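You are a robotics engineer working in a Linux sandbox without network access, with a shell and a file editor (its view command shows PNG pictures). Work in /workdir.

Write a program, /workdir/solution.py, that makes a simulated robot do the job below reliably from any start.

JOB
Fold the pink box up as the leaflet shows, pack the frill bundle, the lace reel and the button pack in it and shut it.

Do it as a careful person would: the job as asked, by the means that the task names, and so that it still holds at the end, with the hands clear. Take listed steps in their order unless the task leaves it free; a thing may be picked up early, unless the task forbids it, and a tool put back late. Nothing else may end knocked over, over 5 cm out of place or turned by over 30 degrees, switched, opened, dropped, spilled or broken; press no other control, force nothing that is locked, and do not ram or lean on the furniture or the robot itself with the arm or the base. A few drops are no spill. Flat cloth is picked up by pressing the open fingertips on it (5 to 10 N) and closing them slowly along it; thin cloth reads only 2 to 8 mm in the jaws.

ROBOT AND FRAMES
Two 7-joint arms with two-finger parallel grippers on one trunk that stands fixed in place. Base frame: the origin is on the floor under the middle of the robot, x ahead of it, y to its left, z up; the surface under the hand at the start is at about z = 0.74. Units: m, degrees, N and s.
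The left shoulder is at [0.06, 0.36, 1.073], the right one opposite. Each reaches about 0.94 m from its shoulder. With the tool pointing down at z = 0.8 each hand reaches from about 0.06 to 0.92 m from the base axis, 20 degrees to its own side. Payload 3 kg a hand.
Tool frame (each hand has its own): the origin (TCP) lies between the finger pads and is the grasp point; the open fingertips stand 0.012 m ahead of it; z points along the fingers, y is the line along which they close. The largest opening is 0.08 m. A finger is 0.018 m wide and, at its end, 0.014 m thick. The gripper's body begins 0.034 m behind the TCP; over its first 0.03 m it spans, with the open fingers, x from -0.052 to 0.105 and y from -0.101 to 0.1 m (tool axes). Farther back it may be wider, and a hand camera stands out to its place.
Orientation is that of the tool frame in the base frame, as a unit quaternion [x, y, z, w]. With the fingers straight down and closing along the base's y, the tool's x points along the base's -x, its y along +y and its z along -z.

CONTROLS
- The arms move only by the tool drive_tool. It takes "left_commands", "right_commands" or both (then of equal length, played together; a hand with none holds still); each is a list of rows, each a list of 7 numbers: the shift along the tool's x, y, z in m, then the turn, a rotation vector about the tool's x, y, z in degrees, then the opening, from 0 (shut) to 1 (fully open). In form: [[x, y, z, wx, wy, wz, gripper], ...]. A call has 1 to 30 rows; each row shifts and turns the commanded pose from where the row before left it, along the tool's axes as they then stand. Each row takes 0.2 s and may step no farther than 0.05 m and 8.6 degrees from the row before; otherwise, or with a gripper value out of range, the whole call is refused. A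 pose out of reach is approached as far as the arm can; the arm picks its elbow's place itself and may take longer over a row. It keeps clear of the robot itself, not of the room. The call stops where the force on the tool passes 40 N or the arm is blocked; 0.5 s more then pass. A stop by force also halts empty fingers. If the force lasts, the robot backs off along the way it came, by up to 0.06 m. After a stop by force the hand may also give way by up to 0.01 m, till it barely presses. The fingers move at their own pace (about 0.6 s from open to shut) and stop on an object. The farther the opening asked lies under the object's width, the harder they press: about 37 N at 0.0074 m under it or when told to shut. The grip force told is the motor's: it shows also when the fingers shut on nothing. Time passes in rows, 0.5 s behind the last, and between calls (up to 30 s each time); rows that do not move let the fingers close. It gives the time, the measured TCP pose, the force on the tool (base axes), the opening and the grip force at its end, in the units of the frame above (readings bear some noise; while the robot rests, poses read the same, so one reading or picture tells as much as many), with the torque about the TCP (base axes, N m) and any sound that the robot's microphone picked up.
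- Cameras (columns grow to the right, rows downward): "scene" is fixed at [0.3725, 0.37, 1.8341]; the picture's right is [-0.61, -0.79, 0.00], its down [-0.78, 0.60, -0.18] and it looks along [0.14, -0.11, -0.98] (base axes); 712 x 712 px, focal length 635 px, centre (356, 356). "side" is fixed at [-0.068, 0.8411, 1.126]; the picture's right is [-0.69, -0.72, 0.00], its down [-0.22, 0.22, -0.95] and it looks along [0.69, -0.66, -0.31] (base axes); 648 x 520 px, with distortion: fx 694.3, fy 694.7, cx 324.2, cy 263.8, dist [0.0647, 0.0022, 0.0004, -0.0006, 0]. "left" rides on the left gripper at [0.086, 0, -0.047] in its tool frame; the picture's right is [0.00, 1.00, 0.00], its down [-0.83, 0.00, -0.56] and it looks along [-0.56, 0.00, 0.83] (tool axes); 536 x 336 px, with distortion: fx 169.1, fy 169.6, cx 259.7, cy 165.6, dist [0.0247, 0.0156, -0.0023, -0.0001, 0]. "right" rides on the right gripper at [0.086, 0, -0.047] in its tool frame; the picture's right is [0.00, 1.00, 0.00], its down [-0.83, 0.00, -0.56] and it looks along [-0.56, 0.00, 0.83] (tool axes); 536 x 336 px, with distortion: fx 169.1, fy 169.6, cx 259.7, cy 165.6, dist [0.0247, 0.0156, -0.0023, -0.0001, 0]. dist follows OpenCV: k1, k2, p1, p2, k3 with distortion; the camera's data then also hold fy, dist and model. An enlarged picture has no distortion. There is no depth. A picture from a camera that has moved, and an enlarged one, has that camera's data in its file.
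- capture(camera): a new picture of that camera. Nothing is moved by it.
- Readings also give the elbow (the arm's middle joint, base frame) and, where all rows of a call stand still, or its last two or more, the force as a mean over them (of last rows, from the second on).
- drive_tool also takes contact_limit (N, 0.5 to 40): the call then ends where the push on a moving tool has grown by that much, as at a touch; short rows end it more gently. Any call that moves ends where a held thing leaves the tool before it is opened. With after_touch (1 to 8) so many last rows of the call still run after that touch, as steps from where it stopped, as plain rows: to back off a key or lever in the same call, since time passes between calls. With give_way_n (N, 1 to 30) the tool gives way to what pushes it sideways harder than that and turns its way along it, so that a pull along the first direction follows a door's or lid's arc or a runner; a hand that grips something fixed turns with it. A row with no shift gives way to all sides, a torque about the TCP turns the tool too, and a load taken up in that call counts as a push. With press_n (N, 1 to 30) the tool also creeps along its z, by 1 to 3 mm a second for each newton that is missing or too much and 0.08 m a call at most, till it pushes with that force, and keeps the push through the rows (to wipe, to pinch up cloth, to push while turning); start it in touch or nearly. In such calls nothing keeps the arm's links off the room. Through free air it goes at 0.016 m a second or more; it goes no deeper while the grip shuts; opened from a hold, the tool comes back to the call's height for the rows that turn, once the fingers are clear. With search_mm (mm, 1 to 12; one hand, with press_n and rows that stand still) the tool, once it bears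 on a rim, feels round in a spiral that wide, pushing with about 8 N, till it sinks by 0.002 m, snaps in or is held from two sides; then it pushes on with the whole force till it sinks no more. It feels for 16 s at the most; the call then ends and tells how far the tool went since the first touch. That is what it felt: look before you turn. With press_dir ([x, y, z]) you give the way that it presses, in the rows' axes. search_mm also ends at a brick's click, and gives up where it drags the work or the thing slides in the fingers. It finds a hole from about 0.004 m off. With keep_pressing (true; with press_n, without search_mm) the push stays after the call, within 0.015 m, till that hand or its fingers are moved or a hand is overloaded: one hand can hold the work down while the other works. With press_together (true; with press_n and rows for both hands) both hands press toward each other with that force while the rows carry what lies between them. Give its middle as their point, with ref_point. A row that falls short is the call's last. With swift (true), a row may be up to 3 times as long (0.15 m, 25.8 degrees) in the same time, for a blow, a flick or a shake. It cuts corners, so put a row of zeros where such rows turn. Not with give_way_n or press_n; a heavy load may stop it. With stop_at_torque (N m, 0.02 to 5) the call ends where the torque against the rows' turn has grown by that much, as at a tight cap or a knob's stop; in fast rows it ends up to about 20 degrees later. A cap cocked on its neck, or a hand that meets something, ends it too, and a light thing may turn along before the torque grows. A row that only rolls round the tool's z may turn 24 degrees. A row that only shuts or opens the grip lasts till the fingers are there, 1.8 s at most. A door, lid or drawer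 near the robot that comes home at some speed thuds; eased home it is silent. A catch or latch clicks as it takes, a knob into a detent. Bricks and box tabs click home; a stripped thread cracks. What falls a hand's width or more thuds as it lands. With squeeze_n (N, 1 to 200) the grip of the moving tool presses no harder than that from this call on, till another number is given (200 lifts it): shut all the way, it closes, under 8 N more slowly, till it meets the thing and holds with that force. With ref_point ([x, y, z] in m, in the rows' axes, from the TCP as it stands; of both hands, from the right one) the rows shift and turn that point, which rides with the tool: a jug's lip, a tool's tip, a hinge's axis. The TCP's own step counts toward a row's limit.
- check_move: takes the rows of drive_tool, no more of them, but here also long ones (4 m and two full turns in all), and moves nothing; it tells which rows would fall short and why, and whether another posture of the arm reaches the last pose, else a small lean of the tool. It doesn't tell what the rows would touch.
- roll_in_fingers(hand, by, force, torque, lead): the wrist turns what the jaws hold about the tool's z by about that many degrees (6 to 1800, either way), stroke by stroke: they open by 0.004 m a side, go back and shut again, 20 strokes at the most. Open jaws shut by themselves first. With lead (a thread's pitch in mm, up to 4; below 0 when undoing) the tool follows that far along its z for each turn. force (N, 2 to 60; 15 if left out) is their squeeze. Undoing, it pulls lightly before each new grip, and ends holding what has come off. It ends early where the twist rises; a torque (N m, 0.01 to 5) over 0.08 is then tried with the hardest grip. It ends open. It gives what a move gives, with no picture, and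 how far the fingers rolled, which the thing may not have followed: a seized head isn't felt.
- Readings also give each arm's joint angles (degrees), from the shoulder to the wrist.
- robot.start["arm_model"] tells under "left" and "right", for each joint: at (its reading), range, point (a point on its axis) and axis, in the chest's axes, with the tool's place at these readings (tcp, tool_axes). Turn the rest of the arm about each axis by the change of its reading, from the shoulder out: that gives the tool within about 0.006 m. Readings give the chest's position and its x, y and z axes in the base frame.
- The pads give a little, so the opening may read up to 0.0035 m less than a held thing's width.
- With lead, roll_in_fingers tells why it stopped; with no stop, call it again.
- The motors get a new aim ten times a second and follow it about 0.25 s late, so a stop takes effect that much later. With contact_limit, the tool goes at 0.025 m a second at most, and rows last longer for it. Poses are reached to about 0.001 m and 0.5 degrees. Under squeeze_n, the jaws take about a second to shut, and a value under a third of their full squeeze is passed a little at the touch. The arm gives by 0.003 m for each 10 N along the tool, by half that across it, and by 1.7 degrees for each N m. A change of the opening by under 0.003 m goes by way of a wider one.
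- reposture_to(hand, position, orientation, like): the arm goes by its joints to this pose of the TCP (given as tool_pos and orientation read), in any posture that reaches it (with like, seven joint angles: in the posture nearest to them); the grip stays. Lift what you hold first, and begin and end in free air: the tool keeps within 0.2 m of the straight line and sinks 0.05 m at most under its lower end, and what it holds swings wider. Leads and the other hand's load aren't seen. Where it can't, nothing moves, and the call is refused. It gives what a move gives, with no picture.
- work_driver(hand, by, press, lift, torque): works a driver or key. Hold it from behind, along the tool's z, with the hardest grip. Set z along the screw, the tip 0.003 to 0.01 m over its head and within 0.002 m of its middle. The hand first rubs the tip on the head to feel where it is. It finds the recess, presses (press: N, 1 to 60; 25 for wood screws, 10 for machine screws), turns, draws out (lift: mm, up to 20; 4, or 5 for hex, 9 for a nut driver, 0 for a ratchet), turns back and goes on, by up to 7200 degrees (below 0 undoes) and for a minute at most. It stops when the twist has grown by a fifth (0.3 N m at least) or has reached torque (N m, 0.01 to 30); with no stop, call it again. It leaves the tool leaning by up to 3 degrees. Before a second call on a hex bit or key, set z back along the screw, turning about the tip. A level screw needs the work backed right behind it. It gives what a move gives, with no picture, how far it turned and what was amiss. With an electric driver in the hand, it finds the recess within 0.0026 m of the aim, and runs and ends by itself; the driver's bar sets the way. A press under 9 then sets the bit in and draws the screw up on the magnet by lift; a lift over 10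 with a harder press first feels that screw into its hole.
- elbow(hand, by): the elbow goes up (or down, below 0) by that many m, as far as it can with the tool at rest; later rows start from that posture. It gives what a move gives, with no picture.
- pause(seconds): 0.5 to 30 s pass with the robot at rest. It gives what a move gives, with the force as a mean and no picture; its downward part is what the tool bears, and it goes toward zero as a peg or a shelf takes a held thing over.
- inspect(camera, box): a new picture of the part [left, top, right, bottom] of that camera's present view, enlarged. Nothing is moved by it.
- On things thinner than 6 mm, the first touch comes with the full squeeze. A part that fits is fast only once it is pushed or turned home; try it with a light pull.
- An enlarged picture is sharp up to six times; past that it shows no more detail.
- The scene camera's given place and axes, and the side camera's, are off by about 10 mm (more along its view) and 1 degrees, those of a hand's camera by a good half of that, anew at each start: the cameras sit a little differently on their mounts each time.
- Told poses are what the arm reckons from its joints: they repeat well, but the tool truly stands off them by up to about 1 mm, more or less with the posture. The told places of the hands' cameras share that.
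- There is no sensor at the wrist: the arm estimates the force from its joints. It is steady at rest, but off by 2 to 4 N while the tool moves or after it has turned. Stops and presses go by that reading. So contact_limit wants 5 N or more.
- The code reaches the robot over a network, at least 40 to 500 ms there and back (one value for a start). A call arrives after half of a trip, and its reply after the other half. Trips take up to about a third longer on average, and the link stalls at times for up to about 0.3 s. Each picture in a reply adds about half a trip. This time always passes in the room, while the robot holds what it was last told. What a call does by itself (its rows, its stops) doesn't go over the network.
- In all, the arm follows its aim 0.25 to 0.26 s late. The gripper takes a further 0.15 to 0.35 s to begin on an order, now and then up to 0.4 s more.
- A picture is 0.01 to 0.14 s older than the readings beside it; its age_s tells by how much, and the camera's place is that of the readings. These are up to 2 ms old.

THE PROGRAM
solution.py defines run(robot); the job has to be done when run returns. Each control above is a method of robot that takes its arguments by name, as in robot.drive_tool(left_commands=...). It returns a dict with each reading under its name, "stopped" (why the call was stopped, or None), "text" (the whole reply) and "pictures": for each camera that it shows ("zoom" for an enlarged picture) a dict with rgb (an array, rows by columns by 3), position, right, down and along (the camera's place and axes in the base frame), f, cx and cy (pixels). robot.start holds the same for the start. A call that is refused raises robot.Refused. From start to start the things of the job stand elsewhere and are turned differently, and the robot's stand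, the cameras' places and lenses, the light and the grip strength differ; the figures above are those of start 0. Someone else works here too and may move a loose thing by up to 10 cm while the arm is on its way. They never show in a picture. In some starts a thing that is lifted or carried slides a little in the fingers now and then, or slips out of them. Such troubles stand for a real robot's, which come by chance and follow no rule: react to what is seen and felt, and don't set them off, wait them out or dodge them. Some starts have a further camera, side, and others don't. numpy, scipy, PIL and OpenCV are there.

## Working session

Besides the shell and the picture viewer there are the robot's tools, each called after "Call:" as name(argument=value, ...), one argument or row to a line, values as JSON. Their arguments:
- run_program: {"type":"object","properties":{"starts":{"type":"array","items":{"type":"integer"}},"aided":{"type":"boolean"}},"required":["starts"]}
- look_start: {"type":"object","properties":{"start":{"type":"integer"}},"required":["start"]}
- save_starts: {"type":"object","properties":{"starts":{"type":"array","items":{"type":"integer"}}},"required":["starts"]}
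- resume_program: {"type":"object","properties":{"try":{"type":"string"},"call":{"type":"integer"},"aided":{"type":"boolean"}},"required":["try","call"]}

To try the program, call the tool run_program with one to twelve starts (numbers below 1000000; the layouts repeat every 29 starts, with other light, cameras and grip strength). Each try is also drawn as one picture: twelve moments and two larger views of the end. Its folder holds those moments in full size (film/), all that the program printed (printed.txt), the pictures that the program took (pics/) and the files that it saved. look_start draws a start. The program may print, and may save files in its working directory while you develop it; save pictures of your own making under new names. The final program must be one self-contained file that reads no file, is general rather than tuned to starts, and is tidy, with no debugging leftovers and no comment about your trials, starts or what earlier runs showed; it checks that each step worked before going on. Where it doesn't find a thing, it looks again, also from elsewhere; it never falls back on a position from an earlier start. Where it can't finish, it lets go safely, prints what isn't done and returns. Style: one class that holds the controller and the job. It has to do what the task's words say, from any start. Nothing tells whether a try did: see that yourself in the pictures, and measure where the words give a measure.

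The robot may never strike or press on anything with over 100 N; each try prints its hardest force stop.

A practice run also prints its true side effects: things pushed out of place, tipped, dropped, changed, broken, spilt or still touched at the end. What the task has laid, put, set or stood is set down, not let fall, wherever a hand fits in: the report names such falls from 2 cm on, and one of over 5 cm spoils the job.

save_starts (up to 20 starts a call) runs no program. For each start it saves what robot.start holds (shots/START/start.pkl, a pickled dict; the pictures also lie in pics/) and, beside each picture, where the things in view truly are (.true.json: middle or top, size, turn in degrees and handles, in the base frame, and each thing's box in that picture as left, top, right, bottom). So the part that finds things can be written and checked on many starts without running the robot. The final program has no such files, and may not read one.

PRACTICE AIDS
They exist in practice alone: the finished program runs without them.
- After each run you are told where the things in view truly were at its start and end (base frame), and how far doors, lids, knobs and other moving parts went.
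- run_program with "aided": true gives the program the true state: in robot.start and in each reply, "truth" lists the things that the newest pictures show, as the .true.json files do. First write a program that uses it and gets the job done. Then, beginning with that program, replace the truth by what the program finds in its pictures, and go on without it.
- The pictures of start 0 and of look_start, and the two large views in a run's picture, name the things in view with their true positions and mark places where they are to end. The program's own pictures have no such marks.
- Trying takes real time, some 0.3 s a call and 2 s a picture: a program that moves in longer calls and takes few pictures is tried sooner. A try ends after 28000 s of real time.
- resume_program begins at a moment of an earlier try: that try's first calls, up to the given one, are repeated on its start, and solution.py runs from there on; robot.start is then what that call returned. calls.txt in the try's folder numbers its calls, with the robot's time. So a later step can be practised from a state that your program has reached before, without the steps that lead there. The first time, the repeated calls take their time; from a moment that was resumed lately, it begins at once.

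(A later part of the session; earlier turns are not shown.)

```bash
cd /workdir/f; ls; cat g_lid.py; cat e_items.py
```

```text
a2_model.py
a_head.py
air.py
ang.py
b_motion.py
c_vision.py
d_survey.py
data.py
dev.py
dry.py
e.py
e_items.py
ed.py
f_fold.py
fin.sh
g_lid.py
g_z.py
m1.py
m2.py
m3.py
m4.py
m5.py
mk.sh
names.py
off.py
old_fold.txt
old_fold2.txt
p1.py
t1.py
t10.py
t11.py
t12.py
t13.py
t14.py
t15.py
t16.py
t17.py
t18.py
t19.py
t2.py
t20.py
t21.py
t22.py
t3.py
t4.py
t5.py
t6.py
t7.py
t8.py
t9.py

    # ---------------------------------------------------------------- back wall, flap and wings

    def fold_back_and_flap(self):
        """Tips the box to pinch the lid's flap, raises the back wall by it, and then bends the flap over.

        The box is held down and the lid drawn taut, so that the back wall's crease bends and not the lid's.
        """
        def at(back, lid, angle, gap=None, away=14):
            y, z = on_lid(back, lid, 153) + away * heading(angle)
            return self.pose((30, y, z), -vec(0, *heading(angle)), gap=gap)

        def tipped(pose, part=1):
            return self.pitched(pose, 10 * part, (0, -83, 0))

        first, lid, flap = map(self.angle, ('back wall', 'lid', 'flap'))
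        if flap > 50:
            return
        self.grip_side(FRONT, FAR, -48, 26)
        hold, parts = self.on_side(FRONT, FAR, 90, 36, -48, 26), np.linspace(0, 1, 6)[1:]
        if first + lid > 18:
            slope = max(first + lid + flap, 35)
            self.move(LID, at(first, lid, slope, 72, 90))
            self.move(LID, at(first, lid, slope), step=15)
            self.grip(LID, 1, 6)
        else:
            self.move(FRONT, tipped(hold), swing=3)
            self.move(LID, tipped(at(18, 0, 45, 72, 90)), tipped(at(first - 4.5, lid, 35 + flap, 72, 60)))
            self.move(LID, tipped(at(first - 4.5, lid, 35 + flap)), step=15)
            self.grip(LID, 1, 6)
            rising = (at(first - 4.5 + (25 - first) * part, 5 * part, 45 + (flap - 10) * (1 - part), away=14 + 4 * part)
                      for part in parts)
            self.move_both([tipped(hold, 1 - part) for part in parts], list(map(tipped, rising, 1 - parts)))
        self.move(FRONT, tipped(hold, -0.6), swing=2)
        self.move(LID, *(at(back, 5, np.interp(back, (25, 40, 84), (45, 48, 90)), away=20)
                         for back in np.linspace(max(first, 25), 84, 13)), slack=40)
        self.wait(3)
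        self.move(LID, *(at(back, back / 10, 100, away=14 + back / 16) for back in np.linspace(76, 0, 13)))
        self.move(LID, at(0, 0, 104), at(0, 0, 108))
        self.wait(6)
        self.move(LID, *(at(back, 0, angle) for back, angle in zip(np.linspace(0, 12, 6), np.linspace(100, 76, 6))))
        self.move(LID, self.shifted(LID, gap=30), still=3)
        self.move(LID, at(12, 0, 76, away=110))
        self.let_go(FRONT)
        self.expect({'back wall': 11, 'lid': 3, 'flap': 60})
        self.look('back wall', 'lid', 'flap')
        if self.angle('flap') < 35:
            raise RuntimeError('the flap did not stay folded')

    def raise_back_wall(self):
        """Stands back wall and lid up again by pushing under the lid's end; the two creases share the bend."""
        def at(back, clear=0, rise=0):
            lid = 0.6 * back + 3
            crease, lean = on_lid(back, lid, 0), np.interp(back + lid, (10, 30, 60, 105), (24, 40, 40, 22))
            lap = np.interp(back + lid, (3, 11, 35, 60), (-10, 0, 10, 22))
            return self.behind(crease + leading_corner(back + lid, lean, 153, lap) + (clear, rise), lean, 0, FINGER)

        first = np.clip(0.7 * self.angle('back wall') + 0.5 * self.angle('lid') - 2, 0, 40)
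        self.grip_side(FRONT, FAR, -48, 30)
        self.move(LID, at(first, 80, 70), at(first, 35), step=30)
        self.move(LID, at(first, 3), step=8)
        self.move(LID, *map(at, np.linspace(first + 2, 66, 20)), slack=40)
        self.wait(6)
        self.move(LID, *map(at, np.linspace(60, 25, 8)), at(18, 20), at(18, 70))
        self.move(LID, *self.aloft(LID))
        self.let_go(FRONT)
        self.expect({'back wall': 36, 'lid': 8, 'flap': 62})
        self.look('back wall', 'lid')
        if self.angle('back wall') + self.angle('lid') < 28:
            raise RuntimeError('the back wall did not stay up')

    def behind(self, corner, lean, gap, offset, x=-10):
        """Fingers that lean back over the lid, their middle that far behind a corner given as (Y, Z)."""
        return self.pose((x, *corner + offset * heading(-lean)), vec(0, -sin(lean), -cos(lean)), gap=gap)

    # ---------------------------------------------------------------- packing

    def in_box(self, x, y, angle):
        """The base frame's x, y and yaw of a place in the box."""
        along = self.axes @ vec(*heading(angle), 0)
        return vec(*(self.origin + self.axes @ vec(x, y, 0))[:2], np.degrees(np.arctan2(along[1], along[0])))

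    def inside(self):
        """The map's cells within the box, clear of where the wings and the flap come down."""
        return self.footprint([self.in_box(x, y, 0)[:2] for x, y in mirrored([(97, -68), (97, 82)])], np.zeros(3))

    def from_box(self, name):
        """An item's X and Y in the box frame."""
        return (self.axes.T @ (vec(*self.items[name][:2], TABLE) - self.origin))[:2]

    def draw_box(self, arm):
        """Takes the box by its front wall and draws it, with what is in it, a little toward this arm's side."""
        def at(height):
            return self.pose((arm * 20, -78, height), camera=arm * EX, gap=44)

        goal, start = self.places['packing'], self.place
        goal[1] = np.clip(start[1] + 70 * self.side_of(arm), -140, 140)
        within = [name for name in ITEMS if np.abs(self.from_box(name)).max() < 110]
        self.move(arm, at(130), at(75))
        self.move(arm, at(36), step=15)
        self.grip(arm, 5, 14)
        self.carry([arm], vec(*goal[:2], start[2]))
        for name in within:
            self.items[name] = self.items[name] + self.place - start
        self.let_go(arm)
        self.look()

    def stroke(self, arm, y, start, end, low):
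        """The shut fingers come down till they are low or meet something, and draw it from one X to another."""
        def at(x, height):
            return self.pose((arm * x, np.clip(y, -50, 45), height), camera=-EY, gap=0)

        self.move(arm, *self.lifted(arm, 125), at(start, 125), at(start, 105), step=25)
        self.move(arm, at(start, low), contact_limit=8)
        height = self.tip(arm)[2]
        self.move(arm, at(start, max(height - 2, low)), at(end, max(height - 10, low)), contact_limit=20)

    def clear_wall(self, name):
        """Lays an item flat that has fallen at a side wall, where it may lean or stand on its edge.

        The box is drawn away from what lies outside it, and the fingers stroke away from the wall on either side.
        """
        for _ in range(3):
            x, y = self.from_box(name)
            if abs(x) > 190 or abs(y) > 110:
                return
            arm, found = self.glance(name, 170)
            self.move(arm, *self.lookout(arm))
            self.items[name] = self.in_box(self.fallen[name] * 88, y, PACKED[name][2]) if found is None else found
            x, y = self.from_box(name)
            arm, x = int(np.sign(x)), abs(x)
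            if x > 175 or self.inside()[self.item_cells(name, 5)].all():
                return
            if x > 85:
                self.draw_box(-arm)
                self.stroke(arm, y, 140, 225, 31)
            if x < 115:
                self.stroke(arm, y, 146, 32, 61)
                self.stroke(arm, y, 69, abs(PACKED[name][0]) - 15, 28)
            self.look()

    def pack(self, name):
        """Carries an item low to the box's side, finds the box once more, and sets the item down in it.

        An item that has slipped into the box is taken up again, or left there if the fingers cannot get at it.
        """
        if name in self.fallen:
            self.clear_wall(name)
        arm = self.close_in(name)
        try:
            self.pick(arm, name)
        except RuntimeError:
            if self.held or not self.inside()[self.item_cells(name)].all():
                raise
            self.withdraw()
            self.look()
            return
        if self.lean.any():
            self.set_aside(arm, name, self.work_zone())
            return self.pack(name)
        beside = self.in_box(arm * 200, *PACKED[name][1:])
        camera = self.easy_heading(arm, beside[2])
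        self.move(-arm, *self.lookout(-arm))
        if arm * self.from_box(name)[0] > 200:
            self.move(arm, self.hover(beside, camera, 42), step=25, swing=6)
        if abs(self.from_box(name)[0]) > 110 and not self.find_box([self.take(self.hand[-arm])], ()):
            raise RuntimeError('the box is not where it was')
        goal = self.in_box(*PACKED[name])
        camera += wrap(goal[2] - camera, 180)
        self.move(arm, *self.lifted(arm, 80), self.hover(goal, camera, 80), step=25, swing=6)
        self.set_down(arm, name, goal, camera, 2 * HALF_CARD)
        found = self.find_item(name, [self.take(self.hand[arm])], self.spots_around(goal, 35, 7))
        self.look()
        if found is None:
            raise RuntimeError(f'the {name} is not seen in the box')
        self.items[name] = found
        if not self.inside()[self.item_cells(name)].all():
            raise RuntimeError(f'the {name} lies in the way of the lid')

    # ---------------------------------------------------------------- shutting

    def before(self, y, z):
        """Open fingers that lean back over the front wall, their upper corners at (Y, Z)."""
        return self.pose((0, *vec(y, z) - HALF_PAD * heading(35)), vec(0, sin(35), -cos(35)), -EY, 70)

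    def at_lid(self, angles, along, lean, gap, corner, out=0):
        """Fingers with one of their corners on the lid: -2 and -1 are the rear finger's, 1 and 2 the front one's."""
        offset = np.sign(corner) * (gap / 2 + FINGER * (abs(corner) - 1))
        return self.behind(on_lid(*angles, along, HALF_CARD + out), lean, gap, offset)

    def stand_lid(self, first):
        """Pushes the lid past upright by its end, and walks down it from the rear finger to the front one."""
        def astride(angles, out=0, away=0):
            slope = angles.sum()
            return self.at_lid(angles, 125 + away, min(58, 150 - slope), np.interp(slope, (94, 110), (78, 50)), -1, out)

        self.move(LID, astride(first, 10, 60))
        self.move(LID, astride(first, 10), step=15)
        self.move(LID, *map(astride, np.linspace(first, UPRIGHT, 14)), step=15, slack=15)
        self.move(LID, self.at_lid(UPRIGHT, 125, 64, 50, -1), self.at_lid(UPRIGHT, 111, 76, 50, -2), step=10, swing=6)
        self.move(LID, *(self.at_lid(UPRIGHT, 105, 76, gap, -2) for gap in (50, 40, 30, 20, 10, 4)),
                  self.at_lid(UPRIGHT, 65, 76, 4, -2), step=10)
        self.move(LID, self.at_lid(UPRIGHT, 65, 64, 4, -2),
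                  *(self.at_lid(UPRIGHT, 97, 62 - gap / 4, gap, 2) for gap in range(4, 69, 8)), step=10, swing=4)

    def lower_lid(self):
        """Brings the lid down over the box; the other hand clamps the front wall till the flap comes near."""
        def pushing(angles, along=112, out=0):
            return self.at_lid(angles, along, np.interp(sum(angles), (90, 158), (49, 18)), 68, 2, out)

        def clamping(back, height):
            return self.pose((0, -83 - back, height), vec(0, 1, -1), -EY, 70)

        angles = vec(self.angle('back wall'), self.angle('lid'))
        clamped = angles.sum() < 130
        if clamped:
            self.move(FRONT, clamping(50, 140), clamping(0, 68), step=30)
            self.move(FRONT, clamping(0, 50), step=2)
        if angles.sum() < 92:
            self.stand_lid(angles)
            angles = UPRIGHT
        else:
            self.move(LID, pushing(angles, out=80))
            self.move(LID, pushing(angles, out=10), step=10)
        if clamped:
            self.move(LID, *map(pushing, np.linspace(angles, (90, 52), 10)), step=10, slack=15)
            self.move(FRONT, clamping(8, 60), step=4, again=2)
            angles = 90, 52
        self.move(FRONT, self.before(-160, 80), step=35)
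        self.move(LID, *map(pushing, np.linspace(angles, (90, 68), 7)), pushing((90, 68), 74), step=10)

    def tuck_flap(self):
        """One hand steers the lid by its rear corner while the other guides the flap into the box."""
        def astride(slope):
            rear = vec(83.3, 42)
            spans = [on_lid(90, 90 - slope, along, HALF_CARD) - rear for along in np.arange(40, 80, 0.2)]
            span = min(spans, key=lambda each: abs(np.linalg.norm(each) - 68))
            return self.behind(rear + (8, 0), np.degrees(np.arctan2(span[1], -span[0])), 68, -34)

        self.move(LID, astride(21), step=10, swing=4)
        for deeper in (0, 3, 6):
            self.move(FRONT, self.before(-133, 104 + deeper), step=20)
            self.move(FRONT, *map(self.before, (-103, -91, -79, -61 + deeper), vec(104, 98, 90, 85) + deeper), step=5)
            self.move_both(list(map(self.before, vec(-61, -62, -63, -64, -66, -69) + deeper, (82, 77, 72, 69, 69, 69))),
                           list(map(astride, (19, 17, 15, 13, 11, 9))))
            if self.force(LID)[2] < 8:
                self.move(FRONT, self.before(-88, 72), self.before(-113, 110), step=15)
                return self.move(LID, *map(astride, (6, 4, 2, 0)))
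            self.move(LID, *map(astride, (13, 17, 21)))
            self.move(FRONT, self.before(-133, 69), step=10)
        raise RuntimeError('the flap did not go into the box')

    def shut(self):
        if self.angle('back wall') + self.angle('lid') < 160:
            self.lower_lid()
            self.tuck_flap()
        self.move(FRONT, self.before(-48, 100), self.before(-48, 85), step=15)
        self.move(FRONT, self.before(-48, 65), step=3)
        self.wait(8)
        self.move(LID, self.shifted(LID, (0, 5, 3)), self.shifted(LID, (0, 20, 60)), step=10)
        self.move(FRONT, self.before(-48, 80), self.before(-103, 150), step=15)
        self.wait(5)
        self.expect({'back wall': 88, 'lid': 92, 'flap': 88})
        self.look('back wall', 'lid')
        if self.angle('back wall') + self.angle('lid') < 174:
            raise RuntimeError('the lid did not stay shut')

    # ---------------------------------------------------------------- carrying the items

    @staticmethod
    def hover(place, camera, height, gap=None, lean=(0, 0)):
        """Fingertips over a place on the table, the hand camera toward a heading; they lean that way and across it."""
        level = lean[0] * heading(camera) + lean[1] * heading(camera + 90)
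        tip = vec(place[0], place[1], TABLE + height)
        return tool_pose(tip, vec(*np.radians(level), -1), vec(*heading(camera), 0), gap)

    def arm_for(self, name):
        return FRONT if self.items[name][1] * self.side_of(FRONT) > 0 else LID

    def easy_heading(self, arm, camera):
        """Of a heading for the hand camera and its opposite, the one that suits the arm's wrist."""
        easy = 170 if self.hand[arm] == 'left' else 220
        return easy + wrap(camera - easy, 180)

    def others(self, name):
        return np.any([self.item_cells(other) for other in ITEMS if other != name], axis=0)

    def grasp_heading(self, name):
        """Where the hand camera is to point so that the jaws close across the item with room for the fingers."""
        place, (length, width) = self.items[name], ITEMS[name]
        if length != width:
            return self.easy_heading(self.arm_for(name), place[2])
        walls = self.footprint(PANELS['base'][3], self.place, 10) & ~self.inside()
        room = np.minimum(self.clearance(self.others(name) | walls), self.clearance(~self.bare & self.table) + 5)
        fingers = oblong(2 * HALF_PAD, 110)
        return max((self.easy_heading(self.arm_for(name), camera) for camera in (180, 210, 150, 240, 120, 270)),
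                   key=lambda camera: room[self.footprint(fingers, (*place[:2], camera))].min(initial=15))

    def grasp_lean(self, name, camera):
        """How the fingers have to lean for an item that is very near the shoulder or very far from it."""
        inward = vec(*SHOULDER) * (1, self.side_of(self.arm_for(name))) - self.items[name][:2]
        distance = np.linalg.norm(inward)
        lean = np.interp(distance, (240, NEAREST - 1, NEAREST, FARTHEST, FARTHEST + 1, 810), (25, 5, 0, 0, -5, -20))
        return np.clip(lean * vec(heading(camera), heading(camera + 90)) @ inward / distance, (-25, -8), (25, 8))

    def glance(self, name, height):
        """Looks for an item from over the place where it was last; returns the arm and where it is seen, or None."""
        arm, place, camera = self.arm_for(name), self.items[name], self.grasp_heading(name)
        pose = self.hover(place, camera, height, 80, self.grasp_lean(name, camera))
        self.move(arm, *self.lifted(arm, height), pose, still=3, step=40, slack=40)
        return arm, self.find_item(name, [self.take(self.hand[arm])], self.spots_around(place, height, 7))

    def close_in(self, name):
        """Brings the open fingers just over an item, looking again on the way down, and follows it if it moves."""
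        arm, height = self.arm_for(name), 130
        for _ in range(10):
            if arm != self.arm_for(name):
                self.move(arm, *self.aloft(arm))
            place, (arm, found) = self.items[name], self.glance(name, height)
            if found is None and height == 130:
                self.seek(name)
                continue
            steady = found is not None and np.linalg.norm(found[:2] - place[:2]) < (20 if height == 130 else 8)
            if found is not None:
                self.items[name] = found
            if steady and height < 130 and arm == self.arm_for(name):
                return arm
            height = 62 if steady and arm == self.arm_for(name) else 130
        raise RuntimeError(f'the {name} does not lie where it is seen')

    def pick(self, arm, name):
        """Takes the item that lies under the open fingers and lifts it a little."""
        place, camera, width = self.items[name], self.grasp_heading(name), ITEMS[name][1]
        self.lean = self.grasp_lean(name, camera)
        opening = width + (14 if self.inside()[self.item_cells(name)].all() else 26)
        self.move(arm, self.shifted(arm, gap=opening), self.holding(place, camera, 60))
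        self.move(arm, self.holding(place, camera, GRASP_HEIGHT), contact_limit=8)
        if self.tip(arm)[2] > GRASP_HEIGHT + 5:
            raise RuntimeError(f'a finger came down on the {name}')
        self.grip(arm, self.narrowest(name) - 14, width + 5, squeeze_n=25)
        self.held = arm, name, place, camera
        self.move(arm, self.holding(place, camera, 42), step=15, slack=15)
        self.check_hold(arm, name)

    def holding(self, place, camera, height):
        """The hand over a place, leaning as it did for its last grasp."""
        return self.hover(place, camera, height, lean=self.lean)

    def narrowest(self, name):
        """An item's least width between the jaws: a button pack that has fallen may stand on its side."""
        return 24 if name == 'button pack' and name in self.fallen else ITEMS[name][1]

    def check_hold(self, arm, name):
        if self.gap(arm) < self.narrowest(name) - 16:
            position, axes = self.measured(self.hand[arm])
            self.items[name] = vec(*position[:2], np.degrees(np.arctan2(axes[1, 0], axes[0, 0])))
            self.fallen[name] = arm
            raise RuntimeError(f'the {name} slipped from the fingers')

    def set_down(self, arm, name, place, camera, floor=0):
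        """Lowers the held item till it rests on a floor that high, and lets go of it."""
        self.check_hold(arm, name)
        self.move(arm, self.holding(place, camera, floor + GRASP_HEIGHT - 1), contact_limit=8)
        if self.tip(arm)[2] > floor + GRASP_HEIGHT + 11:
            raise RuntimeError(f'the {name} met something as it was lowered')
        self.items[name], self.held = vec(place[0], place[1], camera), None
        self.move(arm, self.shifted(arm, gap=self.gap(arm) + 9), still=3, squeeze_n=200)
        self.move(arm, self.holding(place, camera, 130), step=15, still=3, slack=40)

    def put_back(self):
        """Sets an item that is still in the fingers down where it was taken from."""
        arm, name, place, camera = self.held
        self.check_hold(arm, name)
        height = max(self.tip(arm)[2], 42 if self.tip(arm)[2] < 50 else 80)
        self.move(arm, *self.lifted(arm, height), self.holding(place, camera, height), step=25, swing=6)
        self.set_down(arm, name, place, camera)

    def free_spot(self, name, zone):
        """The x, y and yaw, outside the zone and on the item's side, that is near and has the most room."""
        side, (length, width) = np.sign(self.items[name][1]), ITEMS[name]
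        others = self.others(name)
        reach = np.linalg.norm(MAP[..., :2] - (SHOULDER[0], side * SHOULDER[1]), axis=2)
        distance = np.linalg.norm(MAP[..., :2] - self.items[name][:2], axis=2)
        best = np.inf, None
        for yaw, order in ((0, 1), (90, -1)):
            def lack(blocked, wanted, fingers=0):
                size = np.round(vec(length, width + 2 * fingers)[::order] / CELL).astype(int)
                return np.maximum(wanted - ndimage.minimum_filter(self.clearance(blocked), size), 0)

            cost = (distance + 20 * lack(zone, 20) + 300 * lack(zone, 5)
                    + 8 * lack(others, 50) + 1000 * lack(others, 5, 25) + 1000 * lack(~self.bare, 10, 25)
                    + 3 * lack(~self.bare, 60) + 4 * np.maximum(np.abs(reach - 500) - 130, 0)
                    + 1e5 * ((MAP[..., 1] * side < 0) | (reach < NEAREST + 20) | (reach > FARTHEST - 20)))
            if cost.min() < best[0]:
                best = cost.min(), vec(*MAP.reshape(-1, 3)[cost.argmin(), :2], yaw)
        return best[1]

    def set_aside(self, arm, name, zone):
        """Sets the held item down outside the zone."""
        spot = self.free_spot(name, zone)
        camera = self.easy_heading(arm, spot[2])
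        self.move(arm, self.holding(spot, camera, 42), step=25, swing=6)
        self.set_down(arm, name, spot, camera)
```

```bash
cd /workdir/f; cat d_survey.py g_z.py; cat fin.sh mk.sh m5.py; diff <(cat ../w/final_v1.py) <(cat a_head.py a2_model.py b_motion.py c_vision.py d_survey.py e_items.py f_fold.py g_lid.py g_z.py) | head -300
```

```text
    # ---------------------------------------------------------------- the table

    def aloft(self, arm, x=420, y=450):
        """The path to a pose high over the arm's own side of the table."""
        return self.lifted(arm, 230) + [tool_pose(vec(x, y * self.side_of(arm), TABLE + 290), -EZ - EX / 4, -EX, 80)]

    def overview(self, *place):
        self.move_pair(lambda arm: self.aloft(arm, *place), still=3)
        return [self.take(hand) for hand in HANDS]

    def side_of(self, arm):
        return 1 if self.hand[arm] == 'left' else -1

    def locate_blank(self):
        """Finds the flat blank and which end its lid is at. Returns the views taken."""
        spots = MAP[20:-20:5, 60:-60:5, :2].reshape(-1, 2)
        views = self.overview() + [self.take('scene')]
        rough, _ = self.search(BOX, np.zeros_like(self.box), views, spots, range(0, 360, 12))
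        middle = rough[:2] + 70 * heading(rough[2] + 90)
        for back, apart, height, outward in ((40, 190, 230, 0), (0, 170, 200, 90)):
            x = np.clip(middle[0], 470, 600) - back
            self.move_pair(lambda arm: [self.hover((x, middle[1] + apart * self.side_of(arm)),
                                                   180 - outward * self.side_of(arm), height)], still=3)
            views += [self.take(hand) for hand in HANDS]
        fits = []
        for yaw in (rough[2], rough[2] + 180):
            near = self.spots_around(middle - 70 * heading(yaw + 90), 42, 7)
            state, _ = self.search(BOX, rough, views[3:], near, yaw + np.arange(-12, 13, 3))
            fits.append(self.fit(BOX, state, FLAT_SPREAD, views[3:], reaches=(14, 10, 7, 5)))
        self.box, _ = self.fit(BOX, max(fits, key=lambda found: found[1])[0], FLAT_SPREAD, views[3:], HANDS)
        self.hand = dict(zip(ARMS, HANDS if cos(self.box[2]) < 0 else HANDS[::-1]))
        self.set_frame(self.box[:3])
        return views

    def survey(self):
        """Finds the flat blank, and from several views of it how the cameras truly sit. Returns the high views."""
        for mount in self.mounts.values():
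            mount[:] = 0
        views = self.locate_blank()
        close = views[3:]
        if self.borne_out(BOX, self.box, close) < 0.6:
            raise RuntimeError('the flat box was not found')
        for reach, height, outward in ((210, 70, 90), (200, 110, -55)):
            self.move_pair(lambda arm: [self.hover(self.origin + self.axes @ vec(0, 70 + arm * reach, 0),
                                                   180 - outward * self.side_of(arm), height)], still=3)
            close += [self.take(hand) for hand in HANDS]
        self.box, _ = self.fit(BOX, self.box, FLAT_SPREAD, close, HANDS, (9, 6, 4, 3, 3, 3))
        if min(self.borne_out(BOX, self.box, [view]) for view in close) < 0.35:
            raise RuntimeError('the views of the flat box disagree')
        self.fit(BOX, self.box, FLAT_SPREAD / 1e4, views[2:3], ['scene'], (25, 18, 12, 9, 6, 4, 3))
        self.set_frame(self.box[:3])
        return views

    def footprint(self, outline, place, margin=0):
        """The cells of the table's map that an outline at (x, y, yaw) covers."""
        corners = vec(*outline) @ turn(EZ * place[2])[:2, :2].T + place[:2]
        cells = np.zeros(MAP.shape[:2], np.uint8)
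        cv2.fillPoly(cells, [np.round((corners - MAP[0, 0, :2])[:, ::-1] / CELL).astype(np.int32)], 1)
        return self.clearance(cells > 0) <= margin

    @staticmethod
    def clearance(blocked):
        return np.minimum(cv2.distanceTransform((~blocked).astype(np.uint8), cv2.DIST_L2, 5), 1000) * CELL

    def item_cells(self, name, margin=0):
        return self.footprint(RING if name == 'lace reel' else oblong(*ITEMS[name]), self.items[name], margin)

    def seek(self, name, views=()):
        """Finds an item anywhere on the table: in the views if it shows there, else from one place after another."""
        spots = MAP[::2, ::2][self.table[::2, ::2], :2]
        found = self.find_item(name, views, spots) if views else None
        for place in ((420, 450), (480, 170), (540, 400), (400, 200)):
            if found is None:
                found = self.find_item(name, self.overview(*place), spots)
        if found is None:
            raise RuntimeError(f'the {name} was not found')
        self.items[name] = found

    def seek_items(self, views):
        for name in ITEMS:
            self.seek(name, views)

    def from_above(self, view):
        pixels = self.project(view, MAP)
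        return np.log([self.sample(view['rgb'][..., channel], pixels) for channel in range(3)])

    def map_table(self, views):
        """Finds the table by the tape along its edge, the items on it, and the cells where nothing else lies."""
        tape, bare = np.zeros((2, *MAP.shape[:2]), bool)
        for view in views:
            red, green, blue = colour = self.from_above(view)
            sharp = self.steepness(view, MAP) > 0.59
            even = np.hypot(*np.gradient(green)) < 0.035
            tape |= sharp & (green - blue > 0.35) & (np.abs(red - green) < 0.2) & (green > -0.4)
            grey = (np.ptp(colour, axis=0) < 0.16) & (green > -0.6)
            bare |= ndimage.binary_opening(sharp & even & grey, np.ones((5, 5)))
        row = tape.sum(axis=1).argmax()
        if tape[row].sum() * CELL < 400:
            raise RuntimeError("the table's edge was not made out")
        ends = np.percentile(MAP[row, tape[row], 1], (1, 99))
        self.edge = MAP[row, 0, 0] - 20
        self.table = (MAP[..., 0] > self.edge + 20) & (MAP[..., 1] > ends[0] - 110) & (MAP[..., 1] < ends[1] + 110)
        self.seek_items([view for view in views if view['camera'] in HANDS])
        bare |= np.any([self.footprint(panel[3], self.box, 15) for panel in PANELS.values()], axis=0)
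        bare |= np.any([self.item_cells(name, 12) for name in ITEMS], axis=0) | (MAP[..., 0] < self.edge + 45)
        parts, _ = ndimage.label(bare & self.table)
        self.bare = ndimage.binary_closing(parts == np.bincount(parts[parts > 0]).argmax(), iterations=2)

    # ---------------------------------------------------------------- the job

    def prepare(self):
        self.map_table(self.survey())
        self.plan_places()

    def steps(self):
        """The job's parts in the leaflet's order: what each achieves, where the box lies for it, and the call."""
        raising = self.lift_edge, self.fold_up
        return [('finding the box and the items', None, self.prepare), ('making room', None, self.clear_way),
                *(('the side walls', 'walls', step, 'side', side) for step in raising for side in SIDES),
                *(('the ears', 'walls', self.fold_ear, side, end) for side in SIDES for end in (LID, FRONT)),
                ('the front wall', 'walls', self.roll_front), ('the flap', 'lid', self.fold_back_and_flap),
                *(('the wings', 'lid', step, 'wing', side) for step in raising for side in SIDES),
                ('the back wall', 'lid', self.raise_back_wall),
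                *((f'packing the {name}', 'packing', self.pack, name) for name in ITEMS),
                ('shutting the lid', 'walls', self.shut)]

    def attempt(self, place, step, *arguments):
        """Runs a step with the box at its place, and again from a fresh look if it fails."""
        for number in range(1, TRIES + 1):
            try:
                if number > 1:
                    self.recover()
                    self.unwind()
                    if self.places:
                        self.look(*CREASES)
                if place:
                    self.bring_to(place)
                return step(*arguments)
            except self.troubles as trouble:
                if number == TRIES:
                    raise
                print(f'Trying again, as {trouble}.')

    def recover(self):
        """Sets down what is held and frees both hands."""
        self.aim = {hand: self.measured(hand) for hand in HANDS}
        if self.held:
            try:
                self.put_back()
            except self.troubles as trouble:
                print(f'Nothing was put back, as {trouble}.')
            self.held = None
        self.withdraw()

    def run(self):
        steps = self.steps()
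        for index, (_, *call) in enumerate(steps):
            try:
                self.attempt(*call)
            except self.troubles as trouble:
                self.recover()
                left = ', '.join(dict.fromkeys(step[0] for step in steps[index:]))
                print(f'Stopped, as {trouble}. Not done: {left}.')
                return
        print('The box is folded, packed and shut.')
#!/bin/sh
cd /workdir; cat f/a_head.py f/a2_model.py > solution.py; echo >> solution.py
cat f/b_motion.py f/c_vision.py f/d_survey.py f/e_items.py f/f_fold.py f/g_lid.py f/g_z.py >> solution.py
printf '\n\ndef run(robot):\n    BoxPacker(robot).run()\n' >> solution.py
python3 -m py_compile solution.py; python3 f/names.py
#!/bin/sh
# usage: f/mk.sh main.py [run_prefix step]
cd /workdir; cat f/a_head.py f/a2_model.py f/b_motion.py f/c_vision.py f/d_survey.py f/e_items.py f/f_fold.py $(ls f/g_*.py 2>/dev/null) f/dev.py > solution.py
if [ -n "$2" ]; then python3 - "$2" "$3" >> solution.py <<'P'
import sys,glob,pickle,base64
r=sorted(glob.glob('/workdir/runs/%s*'%sys.argv[1]))[0]; k=sys.argv[2]; k=int(k) if k.isdigit() else k
S=pickle.load(open(r+'/snaps.pkl','rb')); n,s=S[k]; n+=len(open(r+'/calls.txt').read().strip().split('\n'))-S['end'] if 'end' in S else 0
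print('STATE=%r'%base64.b64encode(s)); print(r,'call',n,file=sys.stderr)
P
else echo "STATE=None" >> solution.py; fi
echo "FIRST=${3:-0}" >> solution.py; cat $1 >> solution.py; python3 -m py_compile solution.py
python3 f/names.py
class Drop(Dev):
    drops={}
    def item(s,name,tag):
        s.robot.capture(camera='scene'); T=s.robot.T[name]; p=s.axes.T@(np.multiply(T['centre'],1000)-s.origin)
        t=f"{name[:1]}({p[0]:.0f},{p[1]:.0f},{p[2]:.0f})t{T.get('tilt')}"
        if t!=getattr(s,'lastt',0): print(t,end=' ')
        s.lastt=t
    def move(s,arm,*path,**kw):
        if s.held and s.held[1] in s.drops and s.tag=='pack' and abs(path[-1][0][2]-TABLE-92)<0.5:
            name=s.held[1]; d=s.drops.pop(name); pos,ax,_=path[-1]; q=s.in_box(arm*max(101.5-d,arm*PACKED[name][0]),PACKED[name][1],0)
            super().move(arm,*path[:-1],(vec(*q[:2],pos[2]),ax,None),**kw)
            super().move(arm,s.shifted(arm,gap=80),still=5); super().move(arm,s.shifted(arm,(0,0,50)))
            super().move(arm,s.shifted(arm,gap=0)); s.dropped=name
            raise RuntimeError(f'dropped {d}')
        super().move(arm,*path,**kw)
    def look(s,*l):
        v=super().look(*l)
        if getattr(s,'dropped',0): s.item(s.dropped,'look')
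        return v
    def draw_box(s,arm):
        print('DRAW',end=' '); super().draw_box(arm)
    def stroke(s,arm,y,a,b,low):
        super().stroke(arm,y,a,b,low); t=s.tip(arm); print(f'S{a:.0f}>{abs(t[0]):.0f}z{t[2]:.0f}',end=' ')
    def pick(s,arm,name):
        try: super().pick(arm,name)
        except RuntimeError as e: print('PICK:',e,end=' '); raise
    def find_box(s,views,loose):
        s.log[-1]['loose']=list(loose); return BoxPacker.find_box(s,views,loose)
    def pack(s,name):
        super().pack(name); s.dropped=None
def run(robot):
    d=Drop(robot,STATE); g=np.random.default_rng(int(abs(robot.start['pictures']['scene']['rgb'].astype(int).sum())))
    d.drops={n:int(g.uniform(-18,22) if g.random()<0.8 else g.uniform(22,130)) for n in ITEMS}; d.play(FIRST,21)
24c24
< TRIES = 5           # for each step of the job
---
> TRIES = 7           # for each step of the job
135a136,137
>     'upturned reel': {0: RING, 20: RING},
>     'tipped pack': {0: oblong(80, 20), 40: oblong(80, 20)},
136a139,141
> # How an item may look once it has fallen, and how well a picture has to match each of these looks.
> FALLEN_LOOKS = {'frill bundle': {'frill bundle': 0.3}, 'lace reel': {'upturned reel': 0.6, 'lace reel': 0.3},
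>                 'button pack': {'button pack': 0.3, 'tipped pack': 0.3}}
138d142
< ITEM_HEIGHT = 20.0
156d159
< 
169a173
>         self.fallen = {}
439,441c443,445
<             elif thing == 'lace reel':
<                 value = (np.minimum(red, green) - blue) / total / 0.11 - 0.2
<             elif thing == 'button pack':
---
>             elif 'reel' in thing:
>                 value = (np.minimum(red, green) - blue) / total / (0.11 if thing == 'lace reel' else 0.05) - 0.2
>             elif 'pack' in thing:
566,568c570,573
<             rim = spaced(ITEM_RIMS[thing][ITEM_HEIGHT], 25)[::2 if thing == 'lace reel' else 1]
<             inside = np.insert(rim * (1 - 8 / np.ptp(rim, axis=0)), 2, TABLE + ITEM_HEIGHT, axis=1)
<             outside = np.insert(rim * (1 + 30 / np.ptp(rim, axis=0)), 2, TABLE + ITEM_HEIGHT / 2, axis=1)
---
>             top = max(ITEM_RIMS[thing])
>             rim = spaced(ITEM_RIMS[thing][top], 25)[::2 if 'reel' in thing else 1]
>             inside = np.insert(rim * (1 - 8 / np.ptp(rim, axis=0)), 2, TABLE + top, axis=1)
>             outside = np.insert(rim * (1 + 30 / np.ptp(rim, axis=0)), 2, TABLE + top - 10, axis=1)
600,608c605,613
<         yaws = [0] if name == 'lace reel' else range(0, 180, 20)
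<         state, _ = self.search(name, np.zeros(3), views, spots, yaws)
<         yaws = [0] if name == 'lace reel' else state[2] + np.arange(-16, 17, 4)
<         state, score = self.search(name, state, views, self.spots_around(state, 12, 2), yaws)
<         if score < 0.3:
<             return None
<         fits = [self.fit(name, state + (*along * heading(state[2]), 0), vec(3, 3, 4), views, reaches=(5, 4, 3))
<                 for along in (0, -7, 7, -14, 14)]
<         return max(fits, key=lambda found: found[1])[0]
---
>         for look, least in (FALLEN_LOOKS[name] if name in self.fallen else {name: 0.3}).items():
>             state, _ = self.search(look, np.zeros(3), views, spots, [0] if 'reel' in name else range(0, 180, 20))
>             yaws = [0] if 'reel' in name else state[2] + np.arange(-16, 17, 4)
>             state, score = self.search(look, state, views, self.spots_around(state, 12, 2), yaws)
>             if score >= least:
>                 fits = [self.fit(look, state + (*along * heading(state[2]), 0), vec(3, 3, 4), views, reaches=(5, 4, 3))
>                         for along in (0, -7, 7, -14, 14)]
>                 return max(fits, key=lambda found: found[1])[0]
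>         return None
799c804,805
<         room = np.minimum(self.clearance(self.others(name)), self.clearance(~self.bare & self.table) + 5)
---
>         walls = self.footprint(PANELS['base'][3], self.place, 10) & ~self.inside()
>         room = np.minimum(self.clearance(self.others(name) | walls), self.clearance(~self.bare & self.table) + 5)
810a817,823
>     def glance(self, name, height):
>         """Looks for an item from over the place where it was last; returns the arm and where it is seen, or None."""
>         arm, place, camera = self.arm_for(name), self.items[name], self.grasp_heading(name)
>         pose = self.hover(place, camera, height, 80, self.grasp_lean(name, camera))
>         self.move(arm, *self.lifted(arm, height), pose, still=3, step=40, slack=40)
>         return arm, self.find_item(name, [self.take(self.hand[arm])], self.spots_around(place, height, 7))
> 
813c826
<         height = 130
---
>         arm, height = self.arm_for(name), 130
815,818c828,830
<             arm, place, camera = self.arm_for(name), self.items[name], self.grasp_heading(name)
<             pose = self.hover(place, camera, height, 80, self.grasp_lean(name, camera))
<             self.move(arm, *self.lifted(arm, height), pose, still=3, step=40, slack=40)
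<             found = self.find_item(name, [self.take(self.hand[arm])], self.spots_around(place, height, 7))
---
>             if arm != self.arm_for(name):
>                 self.move(arm, *self.aloft(arm))
>             place, (arm, found) = self.items[name], self.glance(name, height)
830,833c842,844
<     def pick(self, name):
<         """Takes an item in the nearer hand and lifts it a little; returns the arm."""
<         arm, width = self.close_in(name), ITEMS[name][1]
<         place, camera = self.items[name], self.grasp_heading(name)
---
>     def pick(self, arm, name):
>         """Takes the item that lies under the open fingers and lifts it a little."""
>         place, camera, width = self.items[name], self.grasp_heading(name), ITEMS[name][1]
835c846,847
<         self.move(arm, self.shifted(arm, gap=min(80, width + 26)), self.holding(place, camera, 60))
---
>         opening = width + (14 if self.inside()[self.item_cells(name)].all() else 26)
>         self.move(arm, self.shifted(arm, gap=opening), self.holding(place, camera, 60))
839c851
<         self.grip(arm, width - 14, width + 5, squeeze_n=25)
---
>         self.grip(arm, self.narrowest(name) - 14, width + 5, squeeze_n=25)
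843d854
<         return arm
848a860,863
>     def narrowest(self, name):
>         """An item's least width between the jaws: a button pack that has fallen may stand on its side."""
>         return 24 if name == 'button pack' and name in self.fallen else ITEMS[name][1]
> 
850c865,868
<         if self.gap(arm) < ITEMS[name][1] - 16:
---
>         if self.gap(arm) < self.narrowest(name) - 16:
>             position, axes = self.measured(self.hand[arm])
>             self.items[name] = vec(*position[:2], np.degrees(np.arctan2(axes[1, 0], axes[0, 0])))
>             self.fallen[name] = arm
921c939,941
<             self.set_aside(self.pick(in_the_way[0]), in_the_way[0], zone)
---
>             arm = self.close_in(in_the_way[0])
>             self.pick(arm, in_the_way[0])
>             self.set_aside(arm, in_the_way[0], zone)
1200a1221,1275
>     def from_box(self, name):
>         """An item's X and Y in the box frame."""
>         return (self.axes.T @ (vec(*self.items[name][:2], TABLE) - self.origin))[:2]
> 
>     def draw_box(self, arm):
>         """Takes the box by its front wall and draws it, with what is in it, a little toward this arm's side."""
>         def at(height):
>             return self.pose((arm * 20, -78, height), camera=arm * EX, gap=44)
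> 
>         goal, start = self.places['packing'], self.place
>         goal[1] = np.clip(start[1] + 70 * self.side_of(arm), -140, 140)
>         within = [name for name in ITEMS if np.abs(self.from_box(name)).max() < 110]
>         self.move(arm, at(130), at(75))
>         self.move(arm, at(36), step=15)
>         self.grip(arm, 5, 14)
>         self.carry([arm], vec(*goal[:2], start[2]))
>         for name in within:
>             self.items[name] = self.items[name] + self.place - start
>         self.let_go(arm)
>         self.look()
> 
>     def stroke(self, arm, y, start, end, low):
>         """The shut fingers come down till they are low or meet something, and draw it from one X to another."""
>         def at(x, height):
>             return self.pose((arm * x, np.clip(y, -50, 45), height), camera=-EY, gap=0)
> 
>         self.move(arm, *self.lifted(arm, 125), at(start, 125), at(start, 105), step=25)
>         self.move(arm, at(start, low), contact_limit=8)
>         height = self.tip(arm)[2]
>         self.move(arm, at(start, max(height - 2, low)), at(end, max(height - 10, low)), contact_limit=20)
> 
>     def clear_wall(self, name):
>         """Lays an item flat that has fallen at a side wall, where it may lean or stand on its edge.
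> 
>         The box is drawn away from what lies outside it, and the fingers stroke away from the wall on either side.
>         """
>         for _ in range(3):
>             x, y = self.from_box(name)
>             if abs(x) > 190 or abs(y) > 110:
>                 return
>             arm, found = self.glance(name, 170)
>             self.move(arm, *self.lookout(arm))
>             self.items[name] = self.in_box(self.fallen[name] * 88, y, PACKED[name][2]) if found is None else found
>             x, y = self.from_box(name)
>             arm, x = int(np.sign(x)), abs(x)
>             if x > 175 or self.inside()[self.item_cells(name, 5)].all():
>                 return
>             if x > 85:
>                 self.draw_box(-arm)
>                 self.stroke(arm, y, 140, 225, 31)
>             if x < 115:
>                 self.stroke(arm, y, 146, 32, 61)
>                 self.stroke(arm, y, 69, abs(PACKED[name][0]) - 15, 28)
>             self.look()
> 
1205a1281,1283
>         if name in self.fallen:
>             self.clear_wall(name)
>         arm = self.close_in(name)
1207c1285
<             arm = self.pick(name)
---
>             self.pick(arm, name)
1209c1287
<             if self.held or self.inside()[self.item_cells(name)].mean() < 0.6:
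---
>             if self.held or not self.inside()[self.item_cells(name)].all():
1217,1218c1295,1296
<         goal, source = self.in_box(*PACKED[name]), self.items[name][:2]
<         camera, distance = self.easy_heading(arm, goal[2]), np.linalg.norm(source - goal[:2])
---
>         beside = self.in_box(arm * 200, *PACKED[name][1:])
>         camera = self.easy_heading(arm, beside[2])
1220,1222c1298,1300
<         if distance > 240:
<             self.move(arm, self.hover(goal[:2] + (source - goal[:2]) * 240 / distance, camera, 42), step=25, swing=6)
<         if not self.find_box([self.take(self.hand[-arm])], ()):
---
>         if arm * self.from_box(name)[0] > 200:
>             self.move(arm, self.hover(beside, camera, 42), step=25, swing=6)
>         if abs(self.from_box(name)[0]) > 110 and not self.find_box([self.take(self.hand[-arm])], ()):
1381,1384d1458
< 
< 
< def run(robot):
<     BoxPacker(robot).run()
```

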